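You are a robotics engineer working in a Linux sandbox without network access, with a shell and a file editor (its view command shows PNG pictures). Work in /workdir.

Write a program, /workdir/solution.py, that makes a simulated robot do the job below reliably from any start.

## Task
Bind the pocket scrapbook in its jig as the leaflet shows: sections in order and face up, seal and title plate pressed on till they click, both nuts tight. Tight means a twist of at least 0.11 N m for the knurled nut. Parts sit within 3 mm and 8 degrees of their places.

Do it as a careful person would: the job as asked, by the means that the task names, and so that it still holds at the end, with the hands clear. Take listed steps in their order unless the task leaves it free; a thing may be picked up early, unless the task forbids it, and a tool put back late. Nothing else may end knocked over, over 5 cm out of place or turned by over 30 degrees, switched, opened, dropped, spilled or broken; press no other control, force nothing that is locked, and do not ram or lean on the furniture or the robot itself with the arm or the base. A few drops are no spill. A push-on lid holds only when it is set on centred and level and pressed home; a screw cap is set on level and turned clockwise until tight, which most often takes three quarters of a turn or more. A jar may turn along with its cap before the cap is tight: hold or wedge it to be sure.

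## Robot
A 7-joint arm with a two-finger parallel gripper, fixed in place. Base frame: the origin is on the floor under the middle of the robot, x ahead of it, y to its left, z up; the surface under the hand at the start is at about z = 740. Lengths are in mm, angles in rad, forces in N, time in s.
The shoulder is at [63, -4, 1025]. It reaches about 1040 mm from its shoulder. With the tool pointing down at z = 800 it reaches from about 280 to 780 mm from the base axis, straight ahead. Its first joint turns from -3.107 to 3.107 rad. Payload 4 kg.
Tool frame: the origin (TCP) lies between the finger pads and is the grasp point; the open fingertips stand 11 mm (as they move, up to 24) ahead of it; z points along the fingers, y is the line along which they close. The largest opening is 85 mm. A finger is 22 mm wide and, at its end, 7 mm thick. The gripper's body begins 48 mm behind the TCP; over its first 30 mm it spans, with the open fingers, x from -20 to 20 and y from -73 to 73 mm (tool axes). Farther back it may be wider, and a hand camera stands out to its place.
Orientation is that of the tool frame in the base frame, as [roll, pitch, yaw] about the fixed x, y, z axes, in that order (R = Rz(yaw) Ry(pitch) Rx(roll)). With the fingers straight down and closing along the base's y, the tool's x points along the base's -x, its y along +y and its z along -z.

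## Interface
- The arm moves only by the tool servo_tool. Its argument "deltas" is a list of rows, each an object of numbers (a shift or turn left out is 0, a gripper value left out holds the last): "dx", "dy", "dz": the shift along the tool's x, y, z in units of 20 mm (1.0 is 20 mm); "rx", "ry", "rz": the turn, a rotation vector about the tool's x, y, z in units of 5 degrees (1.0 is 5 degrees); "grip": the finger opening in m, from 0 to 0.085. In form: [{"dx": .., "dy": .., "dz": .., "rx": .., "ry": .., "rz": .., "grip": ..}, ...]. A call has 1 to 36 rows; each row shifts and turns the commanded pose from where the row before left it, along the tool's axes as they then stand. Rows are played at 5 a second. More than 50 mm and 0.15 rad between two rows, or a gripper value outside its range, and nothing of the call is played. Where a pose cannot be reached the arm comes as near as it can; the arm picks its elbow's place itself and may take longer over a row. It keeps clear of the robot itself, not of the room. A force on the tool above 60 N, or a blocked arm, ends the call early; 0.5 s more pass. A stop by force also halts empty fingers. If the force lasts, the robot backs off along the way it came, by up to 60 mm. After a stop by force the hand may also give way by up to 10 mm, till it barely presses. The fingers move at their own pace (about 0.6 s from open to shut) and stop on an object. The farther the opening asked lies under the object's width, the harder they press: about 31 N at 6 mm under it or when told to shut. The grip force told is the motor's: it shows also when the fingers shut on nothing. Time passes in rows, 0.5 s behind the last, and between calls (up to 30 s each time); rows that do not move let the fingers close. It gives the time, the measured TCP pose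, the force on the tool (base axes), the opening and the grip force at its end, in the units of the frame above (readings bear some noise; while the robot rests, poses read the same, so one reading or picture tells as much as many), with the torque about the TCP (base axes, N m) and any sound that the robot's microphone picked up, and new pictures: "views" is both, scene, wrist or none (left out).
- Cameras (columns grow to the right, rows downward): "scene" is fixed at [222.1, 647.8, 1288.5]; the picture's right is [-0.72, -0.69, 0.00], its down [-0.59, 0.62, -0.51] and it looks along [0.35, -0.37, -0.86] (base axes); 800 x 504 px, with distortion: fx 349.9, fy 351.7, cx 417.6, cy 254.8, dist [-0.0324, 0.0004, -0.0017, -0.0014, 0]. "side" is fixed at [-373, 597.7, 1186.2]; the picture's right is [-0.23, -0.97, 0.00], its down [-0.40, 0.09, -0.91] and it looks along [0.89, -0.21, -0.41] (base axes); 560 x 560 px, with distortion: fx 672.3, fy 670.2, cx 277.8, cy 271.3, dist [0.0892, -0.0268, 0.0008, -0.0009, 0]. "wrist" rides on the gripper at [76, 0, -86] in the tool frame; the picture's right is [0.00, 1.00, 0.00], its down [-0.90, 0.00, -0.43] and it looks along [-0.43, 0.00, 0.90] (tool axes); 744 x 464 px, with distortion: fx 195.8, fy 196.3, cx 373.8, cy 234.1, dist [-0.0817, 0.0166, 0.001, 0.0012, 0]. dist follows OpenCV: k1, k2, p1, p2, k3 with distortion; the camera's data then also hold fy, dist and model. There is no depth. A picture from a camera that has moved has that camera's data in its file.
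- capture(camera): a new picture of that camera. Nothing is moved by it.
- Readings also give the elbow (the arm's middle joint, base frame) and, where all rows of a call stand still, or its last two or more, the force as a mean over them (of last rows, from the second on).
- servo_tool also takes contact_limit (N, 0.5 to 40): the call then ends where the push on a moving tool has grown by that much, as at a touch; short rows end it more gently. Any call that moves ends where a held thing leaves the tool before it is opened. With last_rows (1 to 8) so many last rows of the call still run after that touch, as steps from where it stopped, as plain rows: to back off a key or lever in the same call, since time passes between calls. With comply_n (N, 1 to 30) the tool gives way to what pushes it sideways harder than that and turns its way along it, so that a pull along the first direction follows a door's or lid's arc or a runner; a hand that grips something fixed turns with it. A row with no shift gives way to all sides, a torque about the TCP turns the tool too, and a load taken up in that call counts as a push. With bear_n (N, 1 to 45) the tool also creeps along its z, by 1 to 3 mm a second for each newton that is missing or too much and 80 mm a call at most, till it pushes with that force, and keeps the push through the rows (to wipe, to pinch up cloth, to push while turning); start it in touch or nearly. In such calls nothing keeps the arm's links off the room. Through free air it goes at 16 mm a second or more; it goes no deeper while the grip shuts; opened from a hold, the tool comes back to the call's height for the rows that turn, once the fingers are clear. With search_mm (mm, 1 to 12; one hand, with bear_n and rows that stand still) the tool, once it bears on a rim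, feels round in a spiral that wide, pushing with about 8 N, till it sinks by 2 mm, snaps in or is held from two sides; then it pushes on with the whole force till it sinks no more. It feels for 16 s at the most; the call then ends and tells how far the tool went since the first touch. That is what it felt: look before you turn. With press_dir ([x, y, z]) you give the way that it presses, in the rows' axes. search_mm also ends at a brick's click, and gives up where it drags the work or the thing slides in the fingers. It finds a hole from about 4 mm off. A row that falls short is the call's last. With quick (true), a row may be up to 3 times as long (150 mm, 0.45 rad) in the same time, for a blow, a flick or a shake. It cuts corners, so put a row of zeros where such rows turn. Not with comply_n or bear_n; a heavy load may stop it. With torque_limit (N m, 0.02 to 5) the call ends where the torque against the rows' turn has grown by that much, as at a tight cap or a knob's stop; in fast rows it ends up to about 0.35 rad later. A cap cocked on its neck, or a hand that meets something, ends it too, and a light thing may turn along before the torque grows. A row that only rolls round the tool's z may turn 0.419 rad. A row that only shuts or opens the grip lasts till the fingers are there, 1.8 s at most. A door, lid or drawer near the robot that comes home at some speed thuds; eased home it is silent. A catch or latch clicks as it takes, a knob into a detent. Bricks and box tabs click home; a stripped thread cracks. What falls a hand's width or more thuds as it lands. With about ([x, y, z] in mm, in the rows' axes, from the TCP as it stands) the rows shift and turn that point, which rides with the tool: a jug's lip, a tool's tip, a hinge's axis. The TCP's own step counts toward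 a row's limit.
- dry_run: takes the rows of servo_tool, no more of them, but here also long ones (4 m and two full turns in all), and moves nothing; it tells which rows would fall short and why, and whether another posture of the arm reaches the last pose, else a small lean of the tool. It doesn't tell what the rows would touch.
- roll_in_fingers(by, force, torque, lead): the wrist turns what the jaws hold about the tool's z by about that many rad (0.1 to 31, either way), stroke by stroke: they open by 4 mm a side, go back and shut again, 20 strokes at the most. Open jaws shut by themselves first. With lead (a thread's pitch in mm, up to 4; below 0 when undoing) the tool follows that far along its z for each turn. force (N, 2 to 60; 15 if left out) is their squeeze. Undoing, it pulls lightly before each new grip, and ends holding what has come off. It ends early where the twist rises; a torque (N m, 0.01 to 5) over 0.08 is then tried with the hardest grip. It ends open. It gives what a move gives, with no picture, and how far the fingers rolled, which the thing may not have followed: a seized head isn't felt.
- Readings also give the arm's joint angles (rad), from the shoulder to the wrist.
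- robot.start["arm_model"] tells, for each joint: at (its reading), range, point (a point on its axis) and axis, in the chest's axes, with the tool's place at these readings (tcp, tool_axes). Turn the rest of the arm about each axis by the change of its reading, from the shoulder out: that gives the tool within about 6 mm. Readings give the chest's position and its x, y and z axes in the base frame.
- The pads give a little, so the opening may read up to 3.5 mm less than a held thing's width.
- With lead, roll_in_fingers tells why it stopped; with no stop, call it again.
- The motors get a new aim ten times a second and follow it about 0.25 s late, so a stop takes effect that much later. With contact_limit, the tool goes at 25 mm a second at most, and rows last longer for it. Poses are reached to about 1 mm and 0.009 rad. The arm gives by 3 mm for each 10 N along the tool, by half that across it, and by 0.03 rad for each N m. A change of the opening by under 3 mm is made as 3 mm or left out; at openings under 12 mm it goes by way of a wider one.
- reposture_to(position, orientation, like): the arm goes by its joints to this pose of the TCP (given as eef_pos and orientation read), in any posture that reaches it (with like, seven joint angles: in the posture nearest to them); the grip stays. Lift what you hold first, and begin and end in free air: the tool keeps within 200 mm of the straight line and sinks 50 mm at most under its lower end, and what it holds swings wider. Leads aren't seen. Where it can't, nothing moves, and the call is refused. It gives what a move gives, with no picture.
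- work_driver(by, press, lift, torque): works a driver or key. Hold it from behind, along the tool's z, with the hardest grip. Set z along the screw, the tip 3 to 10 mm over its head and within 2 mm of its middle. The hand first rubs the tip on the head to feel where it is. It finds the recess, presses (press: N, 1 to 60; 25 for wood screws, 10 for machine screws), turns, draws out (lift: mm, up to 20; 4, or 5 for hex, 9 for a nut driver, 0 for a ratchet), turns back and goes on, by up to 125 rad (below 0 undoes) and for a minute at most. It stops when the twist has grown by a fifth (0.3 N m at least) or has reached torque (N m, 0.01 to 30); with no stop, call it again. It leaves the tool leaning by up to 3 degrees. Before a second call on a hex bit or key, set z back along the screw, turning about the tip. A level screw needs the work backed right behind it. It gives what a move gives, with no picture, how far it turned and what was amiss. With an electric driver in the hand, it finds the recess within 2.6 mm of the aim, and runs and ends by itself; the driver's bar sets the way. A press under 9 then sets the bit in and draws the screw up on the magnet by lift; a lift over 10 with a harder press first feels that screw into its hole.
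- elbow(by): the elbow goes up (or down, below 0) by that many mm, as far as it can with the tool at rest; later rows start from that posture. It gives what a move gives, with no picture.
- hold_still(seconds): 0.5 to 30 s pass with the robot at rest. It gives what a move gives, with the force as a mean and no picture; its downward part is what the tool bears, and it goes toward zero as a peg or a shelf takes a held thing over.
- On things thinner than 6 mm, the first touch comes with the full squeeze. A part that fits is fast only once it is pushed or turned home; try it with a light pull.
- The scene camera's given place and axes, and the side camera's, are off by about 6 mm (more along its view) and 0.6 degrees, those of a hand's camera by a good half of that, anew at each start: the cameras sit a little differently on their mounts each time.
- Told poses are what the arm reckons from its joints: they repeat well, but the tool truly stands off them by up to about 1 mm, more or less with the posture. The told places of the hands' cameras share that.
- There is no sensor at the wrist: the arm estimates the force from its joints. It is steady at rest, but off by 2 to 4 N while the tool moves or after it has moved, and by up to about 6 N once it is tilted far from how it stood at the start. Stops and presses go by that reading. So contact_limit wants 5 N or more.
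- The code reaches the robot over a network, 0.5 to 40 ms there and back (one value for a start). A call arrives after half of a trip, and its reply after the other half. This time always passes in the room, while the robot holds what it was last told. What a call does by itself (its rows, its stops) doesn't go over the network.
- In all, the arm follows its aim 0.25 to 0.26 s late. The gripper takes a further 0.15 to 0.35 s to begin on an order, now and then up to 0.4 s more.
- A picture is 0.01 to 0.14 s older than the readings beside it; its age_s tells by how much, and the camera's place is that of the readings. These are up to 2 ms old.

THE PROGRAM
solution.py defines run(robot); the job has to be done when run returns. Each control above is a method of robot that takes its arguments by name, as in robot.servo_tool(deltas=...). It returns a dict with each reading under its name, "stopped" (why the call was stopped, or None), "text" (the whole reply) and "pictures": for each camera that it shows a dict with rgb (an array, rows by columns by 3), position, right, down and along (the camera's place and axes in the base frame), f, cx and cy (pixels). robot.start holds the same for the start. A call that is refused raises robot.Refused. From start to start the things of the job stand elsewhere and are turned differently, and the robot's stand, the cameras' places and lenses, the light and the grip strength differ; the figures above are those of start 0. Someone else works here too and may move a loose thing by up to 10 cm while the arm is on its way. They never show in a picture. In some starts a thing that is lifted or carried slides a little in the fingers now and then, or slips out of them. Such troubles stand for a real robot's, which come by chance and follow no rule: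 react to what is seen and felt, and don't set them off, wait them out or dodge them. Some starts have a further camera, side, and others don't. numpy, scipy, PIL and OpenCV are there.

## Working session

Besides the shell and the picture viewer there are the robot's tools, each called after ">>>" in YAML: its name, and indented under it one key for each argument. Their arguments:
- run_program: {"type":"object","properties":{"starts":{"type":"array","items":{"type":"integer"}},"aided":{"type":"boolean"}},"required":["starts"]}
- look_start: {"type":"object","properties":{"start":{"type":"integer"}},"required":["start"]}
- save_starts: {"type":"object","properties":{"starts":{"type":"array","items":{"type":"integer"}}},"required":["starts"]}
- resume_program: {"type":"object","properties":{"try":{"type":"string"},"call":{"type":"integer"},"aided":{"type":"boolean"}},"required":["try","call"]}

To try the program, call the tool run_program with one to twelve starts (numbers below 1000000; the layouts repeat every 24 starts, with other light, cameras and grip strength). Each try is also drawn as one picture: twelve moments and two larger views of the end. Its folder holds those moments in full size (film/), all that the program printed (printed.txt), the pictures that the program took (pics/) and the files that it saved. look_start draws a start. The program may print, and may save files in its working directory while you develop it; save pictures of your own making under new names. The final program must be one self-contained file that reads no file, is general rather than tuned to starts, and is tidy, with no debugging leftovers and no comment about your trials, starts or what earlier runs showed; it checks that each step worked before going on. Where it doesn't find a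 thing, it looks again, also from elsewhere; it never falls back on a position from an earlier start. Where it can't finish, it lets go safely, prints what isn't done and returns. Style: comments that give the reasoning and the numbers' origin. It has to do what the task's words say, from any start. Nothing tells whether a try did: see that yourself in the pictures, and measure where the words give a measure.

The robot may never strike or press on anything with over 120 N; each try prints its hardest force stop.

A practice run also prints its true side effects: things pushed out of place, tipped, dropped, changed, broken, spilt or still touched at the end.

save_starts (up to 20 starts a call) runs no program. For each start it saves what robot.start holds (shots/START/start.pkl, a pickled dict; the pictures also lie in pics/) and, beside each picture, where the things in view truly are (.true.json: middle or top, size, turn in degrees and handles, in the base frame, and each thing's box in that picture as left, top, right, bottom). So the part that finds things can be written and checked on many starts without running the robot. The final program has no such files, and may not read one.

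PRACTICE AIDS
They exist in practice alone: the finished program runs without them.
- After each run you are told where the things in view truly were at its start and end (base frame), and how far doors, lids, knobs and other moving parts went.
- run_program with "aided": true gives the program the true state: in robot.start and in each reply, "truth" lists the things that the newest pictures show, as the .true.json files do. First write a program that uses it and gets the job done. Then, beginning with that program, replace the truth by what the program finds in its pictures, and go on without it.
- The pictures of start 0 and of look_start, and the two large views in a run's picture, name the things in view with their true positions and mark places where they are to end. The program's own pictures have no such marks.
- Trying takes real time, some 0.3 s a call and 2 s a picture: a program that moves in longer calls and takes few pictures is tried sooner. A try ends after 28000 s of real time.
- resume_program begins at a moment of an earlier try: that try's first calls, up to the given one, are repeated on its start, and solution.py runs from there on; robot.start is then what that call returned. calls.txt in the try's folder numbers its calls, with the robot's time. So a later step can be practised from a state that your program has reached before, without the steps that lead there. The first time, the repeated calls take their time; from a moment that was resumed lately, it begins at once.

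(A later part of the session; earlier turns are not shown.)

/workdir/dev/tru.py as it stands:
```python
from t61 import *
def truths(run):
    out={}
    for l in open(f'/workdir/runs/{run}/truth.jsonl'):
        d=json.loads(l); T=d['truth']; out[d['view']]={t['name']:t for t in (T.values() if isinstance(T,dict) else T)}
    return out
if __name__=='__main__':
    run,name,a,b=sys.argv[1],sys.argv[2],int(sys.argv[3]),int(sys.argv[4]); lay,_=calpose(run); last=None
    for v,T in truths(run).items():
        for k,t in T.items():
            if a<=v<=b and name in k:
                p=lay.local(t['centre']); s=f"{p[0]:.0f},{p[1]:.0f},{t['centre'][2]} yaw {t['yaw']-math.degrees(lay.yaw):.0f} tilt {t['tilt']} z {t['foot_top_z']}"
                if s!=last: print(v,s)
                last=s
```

```bash
cd /workdir; cat src/10_camera.py; cat dev/t81.py; cat dev/lib.py
```

```text
# ---------------------------------------------------------------- geometry

UP = np.array([0.0, 0.0, 1.0])


def heading(angle):
    """Level unit vector at this angle from the base's x."""
    return np.array([math.cos(angle), math.sin(angle), 0.0])


def bearing(vector):
    return math.atan2(vector[1], vector[0])


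def wrap(angle):
    return (angle + math.pi) % (2 * math.pi) - math.pi


def turn(rotation_vector):
    return cv2.Rodrigues(np.asarray(rotation_vector, float))[0]


def turn_vector(matrix):
    return Rotation.from_matrix(matrix).as_rotvec()


def unit(vectors):
    return vectors / (np.linalg.norm(vectors, axis=-1, keepdims=True) + 1e-12)


def at_height(point, z):
    return np.array([point[0], point[1], z], float)


def level_gap(a, b):
    return math.hypot(a[0] - b[0], a[1] - b[1])


def ramp(value, bad, good):
    return float(np.clip((value - bad) / (good - bad), 0, 1))


class Pose:
    """A frame: origin p (mm) and axes R (columns). pose(points) gives its points in the parent frame."""

    def __init__(self, p, R=np.eye(3)):
        self.p, self.R = np.array(p, float), np.array(R, float)

    @staticmethod
    def level(p, yaw):
        return Pose(p, turn(UP * yaw))

    def __call__(self, points):
        return np.asarray(points, float) @ self.R.T + self.p

    def __matmul__(self, other):
        return Pose(self(other.p), self.R @ other.R)

    def local(self, points):
        return (np.asarray(points, float) - self.p) @ self.R

    def inverse(self):
        return Pose(-self.p @ self.R, self.R.T)

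    def shifted(self, by):
        return Pose(self.p + by, self.R)

    def at_height(self, z):
        return Pose(at_height(self.p, z), self.R)

    def along_sight(self, eye, z):
        """Slid along the line from eye to height z: one picture tells a direction much better than a distance."""
        return self.shifted((self.p - eye) * (z - self.p[2]) / (self.p[2] - eye[2]))

    def nudged(self, six):
        """Shifted by six[:3] and turned about its own origin by six[3:], both in the parent's axes."""
        return Pose(self.p + six[:3], turn(six[3:]) @ self.R)

    def spun(self, angle):
        return Pose(self.p, self.R @ turn(UP * angle))

    @property
    def yaw(self):
        return bearing(self.R[:, 0])

    @property
    def tilt(self):
        return math.acos(min(1.0, abs(self.R[2, 2])))


def alike(a, b, mm, rad):
    return np.linalg.norm(a.p - b.p) < mm and np.linalg.norm(turn_vector(a.R.T @ b.R)) < rad


# ---------------------------------------------------------------- pictures

def fingertip(opening):
    """How far the fingertips stand ahead of the TCP; felt by touching the table at these openings."""
    return float(np.interp(opening, [0, 16, 28, 40, 54, 66, 85], [24.0, 24.3, 23.9, 22.8, 20.6, 17.4, 11.0]))


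def box_corners(xs, ys, zs):
    return np.stack(np.meshgrid(xs, ys, zs, indexing="ij"), -1).reshape(-1, 3).astype(float)


def box_height(pose, half, points):
    """The height of a box's top face, which lies at pose, over or under each point; 0 beside it."""
    heights = points[:, 2] - pose.local(points)[:, 2] / max(pose.R[2, 2], 0.1)
    return heights * (np.abs(pose.local(np.c_[points[:, :2], heights])[:, :2]) < half).all(1)


def hand_hulls(opening):
    """Convex pieces that cover the gripper, in the tool frame: body, then pad, back and links of each finger."""
    tip, half = fingertip(opening), opening / 2
    hulls = [np.vstack([box_corners((-16, 16), (-35, 35), (-49,)), box_corners((-38, 38), (-45, 45), (-75, -100))])]
    for side in (-1, 1):
        def span(x, inner, outer, *zs):
            return box_corners((-x, x), (side * inner, side * outer), zs)

        knuckle = span(14, half + 6, half + 16, tip - 38)
        hulls += [span(11, half, half + 7.5, tip, tip - 38), np.vstack([span(8, half + 6, half + 10, tip - 8), knuckle]),
                  np.vstack([knuckle, span(19, half + 5, half + 22, tip - 50), span(20, 8, 64 + half / 4, -62, -90)])]
    return hulls


class View:
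    """One picture and its camera. mount is the found error of the hand camera's told pose, in its own axes."""

    def __init__(self, picture, mount=np.zeros(6), tool=None, opening=0.0):
        self.rgb = np.asarray(picture["rgb"], np.float32)
        u, _, vt = np.linalg.svd(np.array([picture["right"], picture["down"], picture["along"]], float).T)
        self.told = Pose(picture["position"], u @ vt)
        self.focal = np.array([picture["f"], picture.get("fy", picture["f"])], float)
        self.middle = np.array([picture["cx"], picture["cy"]], float)
        self.dist = np.array(picture.get("dist", np.zeros(5)), float)
        self.tool, self.opening = tool, opening
        self.remount(mount)
        self.clear = np.ones(self.rgb.shape[:2], np.uint8)
        if tool is not None:
            for hull in hand_hulls(opening):
                self.blank(tool(hull))

    def remount(self, mount):
        self.camera = self.told @ Pose(mount[:3], turn(mount[3:]))

    def recoloured(self, rgb):
        other = copy.copy(self)
        other.rgb = np.asarray(rgb, np.float32)
        return other

    def through_lens(self, rays):
        """The pixels for these slopes (right, down) of the line of sight."""
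        x, y = rays[..., 0], rays[..., 1]
        r2 = np.minimum(x * x + y * y, 9.0)  # the lens polynomial means nothing far outside the picture
        k1, k2, p1, p2, k3 = self.dist
        gain = 1 + r2 * (k1 + r2 * (k2 + r2 * k3))
        return self.middle + self.focal * np.stack([x * gain + 2 * p1 * x * y + p2 * (r2 + 2 * x * x),
                                                    y * gain + p1 * (r2 + 2 * y * y) + 2 * p2 * x * y], -1)

    def project(self, points):
        local = self.camera.local(points)
        depth = local[..., 2:]
        return np.where(depth > 1.0, self.through_lens(local[..., :2] / np.maximum(depth, 1.0)), -1e4)

    def blank(self, hull, margin=2):
        """Leaves out the part of the picture that a convex body covers."""
        local = self.camera.local(hull)
        ring = cv2.convexHull((local[:, :2] / np.maximum(local[:, 2:], 8.0)).astype(np.float32))
        # Points between the corners follow the bend that the wide lens gives a straight edge.
        rays = ring + (np.roll(ring, -1, 0) - ring) * np.linspace(0, 1, 20)[:, None]
        outline = [self.through_lens(rays.reshape(-1, 2)).round().astype(np.int32)]
        cv2.fillPoly(self.clear, outline, 0)
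        cv2.polylines(self.clear, outline, True, 0, 2 * margin)

    def sample(self, pixels):
        """Colours at these pixels, and whether each lies in the picture and clear of the hand."""
        grid = pixels.reshape(pixels.shape[0], -1, 2).astype(np.float32)
        colours = cv2.remap(self.rgb, grid, None, cv2.INTER_CUBIC, borderMode=cv2.BORDER_REPLICATE)
        seen = cv2.remap(self.clear, grid, None, cv2.INTER_NEAREST) > 0
        return colours.reshape(pixels.shape[:-1] + (3,)), seen.reshape(pixels.shape[:-1])

    def colours(self, pose, outline):
        """The colours in sight along an outline, lifted off zero so that ratios hold in deep shade."""
        colours, seen = self.sample(self.project(pose(outline.points.reshape(-1, 3))))
        return np.maximum(colours[seen], 0) + 8 if seen.any() else np.ones((1, 3))

    def plan(self, pose, half, step):
        """The picture redrawn on a plane: rows run along the pose's y, columns along its x."""
        xs, ys = (np.arange(-round(h / step), round(h / step) + 1) * step for h in half)
        points = pose(np.stack(np.broadcast_arrays(xs[None, :], ys[:, None], 0.0), -1))
        return self.sample(self.project(points)) + (points,)


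# ---------------------------------------------------------------- fitting outlines to pictures

SAMPLES = 6  # per piece of an outline; their mean profile evens out grain and printed patterns


class Outline:
    """Short pieces of a thing's edges in its own frame.

    points, out (away from the thing) and along are pieces x SAMPLES x 3. sign is +1 where the outside is the
    brighter side, -1 where it is the darker, 0 where that isn't known.
    """

    def __init__(self, points, out, along, sign=0, weight=1.0):
        self.points = np.asarray(points, float)
        self.out, self.along = (np.broadcast_to(v, self.points.shape) for v in (out, along))
        self.sign, self.weight = (np.broadcast_to(v, len(self.points)).astype(float) for v in (sign, weight))

    def __add__(self, other):
        return Outline(*(np.concatenate([getattr(self, name), getattr(other, name)])
                         for name in ("points", "out", "along", "sign", "weight")))

    def only(self, keep):
        return Outline(self.points[keep], self.out[keep], self.along[keep], self.sign[keep], self.weight[keep])

    def moved(self, by, trust=1.0):
        return Outline(self.points + by, self.out, self.along, self.sign, self.weight * trust)

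    def facing(self, eye):
        """Tangent of the angle under which the wall below each piece is seen; below 0 the wall is hidden."""
        sight = eye - self.points.mean(1)
        return (sight * self.out.mean(1)).sum(1) / np.maximum(sight[:, 2], 1.0)

    def upper_rim(self, eye):
        """A wall in view adds its foot as a second edge close by, so its rim is trusted less."""
        return Outline(self.points, self.out, self.along, self.sign,
                       self.weight * np.where(self.facing(eye) > 0.03, 0.3, 1.0))

    def silhouette(self, eye, height):
        """The outer edge of a body of one colour: the foot of walls in view, the rim of the others."""
        drop = np.where(self.facing(eye) > 0, height, 0.0)[:, None, None] * UP
        return Outline(self.points - drop, self.out, self.along, self.sign, self.weight)


def joined(outlines):
    first, *others = outlines
    return sum(others, first)


def spread(pieces):
    return ((np.arange(pieces * SAMPLES) + 0.5) / (pieces * SAMPLES)).reshape(pieces, SAMPLES, 1)


def line(start, end, out, piece=10.0, **kind):
    start, end = np.asarray(start, float), np.asarray(end, float)
    pieces = max(1, round(np.linalg.norm(end - start) / piece))
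    return Outline(start + spread(pieces) * (end - start), out, unit(end - start), **kind)


def polygon(corners, z=0.0, trim=1.5, piece=10.0, **kind):
    """Sides of a polygon, each cut short by trim at its corners, which blur rounds off."""
    corners = np.array([at_height(c, z) for c in corners])
    following = np.roll(corners, -1, 0)
    sense = np.sign(np.cross(corners, following)[:, 2].sum())
    return joined(line(a + unit(b - a) * trim, b - unit(b - a) * trim, sense * np.cross(unit(b - a), UP), piece, **kind)
                  for a, b in zip(corners, following))


def rectangle(half, **kind):
    x, y = half
    return polygon([(x, -y), (x, y), (-x, y), (-x, -y)], **kind)


def circle(centre, radius, pieces=8, **kind):
    angles = spread(pieces)[..., 0] * 2 * math.pi
    out = np.stack([np.cos(angles), np.sin(angles), 0 * angles], -1)
    return Outline(np.asarray(centre, float) + radius * out, out, np.cross(UP, out), **kind)


def rod(eye, foot, low, high, radius, **kind):
    """The two silhouette lines of an upright rod."""
    foot = np.asarray(foot, float)
    sight = at_height(eye - foot, 0.0)
    side = unit(np.cross(UP, sight))
    left, right = (line(foot + s * radius * side + low * UP, foot + s * radius * side + high * UP, s * side, **kind)
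                   for s in (-1, 1))
    return left + right


class Edges:
    """Where a picture shows the pieces of an outline, looked for within reach pixels of a supposed pose."""

    def __init__(self, view, outline, pose, reach):
        world = pose(outline.points)
        pixels = view.project(world)
        along = unit(view.project(world + 0.5 * outline.along @ pose.R.T) - pixels)
        normal = along[..., ::-1] * [1, -1]
        outward = view.project(world + 0.5 * outline.out @ pose.R.T) - pixels
        normal = normal * np.where((normal * outward).sum(-1, keepdims=True) < 0, -1, 1)
        steps = np.arange(-reach - 1.0, reach + 1.01, 0.25)
        colours, seen = view.sample(pixels[:, :, None] + normal[:, :, None] * steps[:, None])
        profile = colours.mean(1)
        # The step over 1.5 pixels, relative to the brightness there, so that shade and full light count alike.
        step = (profile[:, 6:] - profile[:, :-6]) / (profile.mean((1, 2)) + 40)[:, None, None]
        strength = np.sqrt((step ** 2).mean(-1))
        strength[step.mean(-1) * outline.sign[:, None] < 0] = 0
        offsets, inner = steps[4:-4], strength[:, 1:-1]
        peak = (inner >= strength[:, :-2]) & (inner > strength[:, 2:])
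        best = (peak * inner * np.exp(-(offsets / reach) ** 2)).argmax(1)
        rows = np.arange(len(best))
        before, top, after = (strength[rows, best + k] for k in range(3))
        offset = offsets[best] + 0.125 * (before - after) / np.minimum(before - 2 * top + after, -1e-6)
        visible = seen[:, :, len(steps) // 2 - 4:len(steps) // 2 + 5].all((1, 2)) & seen[rows, :, best + 4].all(1)
        found = visible & peak[rows, best] & (top > 0.025)
        self.view, self.outline, self.found, self.visible = view, outline, found, visible
        self.points, self.normal = outline.points[found], normal[found]
        self.target = (pixels * normal).sum(-1).mean(1)[found] + offset[found]
        self.weight = (outline.weight * np.minimum(top / 0.12, 1.0))[found]

    def errors(self, pose):
        return (self.view.project(pose(self.points)) * self.normal).sum(-1).mean(1) - self.target


EDGE_NOISE = 0.35  # pixels; the scatter of a piece about a good fit


class Fit:
    """The pose of a thing from its outline in one or more views.

    shape(eye) gives the outline as seen from eye (in the thing's frame). The guess holds the result with the
    spreads in sigma (mm, rad; its own axes). Where mount is given, the hand camera's mount is refined too.
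    support is the share of the pieces in sight that lie on an edge; shown is the share in sight.
    """

    def __init__(self, views, shape, guess, sigma, reaches=(5, 3, 2, 1.5), mount=None):
        sigma = np.array(sigma if mount is None else (*sigma, *MOUNT_SIGMA), float)
        state = np.zeros(6) if mount is None else np.r_[np.zeros(6), mount]

        def pose_at(values):
            if mount is not None:
                for view in views:
                    view.remount(values[6:])
            return guess @ Pose(values[:3], turn(values[3:6]))

        def errors_at(values):
            pose = pose_at(values)
            return np.concatenate([e.errors(pose) for e in edges])

        probe = np.tile([1e-2] * 3 + [1e-4] * 3, len(state) // 6)
        for reach in reaches:
            pose = pose_at(state)
            edges = [Edges(view, shape(pose.local(view.camera.p)), pose, reach) for view in views]
            weight = np.concatenate([e.weight for e in edges])
            errors = errors_at(state)
            slopes = np.stack([errors_at(state + d) - errors for d in np.diag(probe)], 1) / probe
            change = np.zeros(len(state))
            for width in np.geomspace(reach, max(reach / 4, 0.5), 6):  # stray edges lose their say step by step
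                trust = weight / (1 + ((errors + slopes @ change) / width) ** 2) ** 2 / EDGE_NOISE ** 2
                normal = slopes.T @ (slopes * trust[:, None]) + np.diag(sigma ** -2)
                change = -np.linalg.solve(normal, slopes.T @ (trust * errors) + state / sigma ** 2)
            state = state + change
        self.pose, self.mount, self.edges = pose_at(state), state[6:], edges
        in_sight = sum((e.outline.weight * e.visible).sum() for e in edges)
        self.support = (weight * np.exp(-(errors_at(state) / 0.9) ** 2)).sum() / max(in_sight, 1e-6)
        self.shown = in_sight / sum(e.outline.weight.sum() for e in edges)


# The hand camera is told to be off by about 3.5 mm (more along its view) and 0.35 degrees.
MOUNT_SIGMA = (5.0, 5.0, 10.0, 0.01, 0.01, 0.01)
from tru import *
def closeups():
    for f in sorted(glob.glob('/workdir/runs/031*/v*_look_at_seal.png')):
        run=f.split('/')[3]; n=int(f.split('/')[-1][1:4]); t=truths(run)[n].get('bee seal medallion')
        yield run,n,lv(f[:-4],None),t
if __name__=='__main__':
    ims=[];raw=[]
    for run,n,v,t in closeups():
        lay,_=calpose(run); print(run,n,t['centre'],t['yaw'],t['tilt'],t['foot_top_z'],round(t['yaw']-math.degrees(lay.yaw),1),v.camera.p[2].round())
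        p=tpose(t,t['foot_top_z'][1]-1); rgb,_,_=v.plan(p,(17,17),0.125); ims.append(rgb[::-1,:,::-1].clip(0,255).astype(np.uint8))
        r=np.clip(rgb[::-1,:,0],0,255); c=r[60:-60,60:-60]; raw.append(np.repeat(np.clip((r-c.min())/(np.percentile(c,99)-c.min())*255,0,255)[...,None],3,-1).astype(np.uint8))
    cv2.imwrite('/workdir/view/a.png',np.vstack([np.hstack(ims),np.hstack(raw)]))
import glob,json,sys,os,time
sys.path.insert(0,'/workdir/dev')
from mont import mont
for _f in sorted(glob.glob('/workdir/src/*.py')): exec(compile(open(_f).read(),_f,'exec'),globals())
np.set_printoptions(precision=2,suppress=True,linewidth=170)
def lv(f,mount=np.zeros(6)):
    d=json.load(open(f+'.json')); d['rgb']=cv2.imread(f+'.png')[...,::-1]
    tool=Pose(d['eef'],Rotation.from_euler('xyz',d['ori']).as_matrix()) if 'eef' in d else None
    v=View(d,np.array(d['mount']) if mount is None else mount,tool,d.get('opening',0)); v.d=d; return v
def sv(s,k,mount=np.zeros(6)): return lv(f'/workdir/sv/{s}/v{k:02d}',mount)
def tr(s): return {k.replace(' section',''):v for k,v in json.load(open(f'/workdir/sv/{s}/truth.json')).items()}
def tpose(t,z=None): return Pose.level(t['centre'][:2]+[t['foot_top_z'][1] if z is None else z],math.radians(t['yaw']))
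def draw(view,shape,pose,S=3,pad=15,size=None,edges=True):
    o=shape(pose.local(view.camera.p)); uv=view.project(pose(o.points)); f=uv.reshape(-1,2)
    H,W=view.rgb.shape[:2]
    lo=np.clip(f.min(0)-pad,0,[W-20,H-20]).astype(int); hi=np.clip(f.max(0)+pad,lo+20,[W,H]).astype(int)
    if size: S=min(size[0]/(hi-lo)[0],size[1]/(hi-lo)[1])
    im=cv2.resize(view.rgb[lo[1]:hi[1],lo[0]:hi[0],::-1].clip(0,255).astype(np.uint8),None,fx=S,fy=S,interpolation=cv2.INTER_CUBIC)
    if not edges: return im
    e=Edges(view,o,pose,1.5); err=np.full(len(uv),9.); err[e.found]=e.errors(pose)
    for p,er,vis in zip(uv,err,e.visible):
        for q in p[1::3]: cv2.circle(im,tuple((((q-lo+.5)*S-.5)*16).round().astype(int)),14,(255,128,0) if not vis else (0,255,0) if abs(er)<.7 else (0,0,255),-1,cv2.LINE_AA,4)
    return im
```

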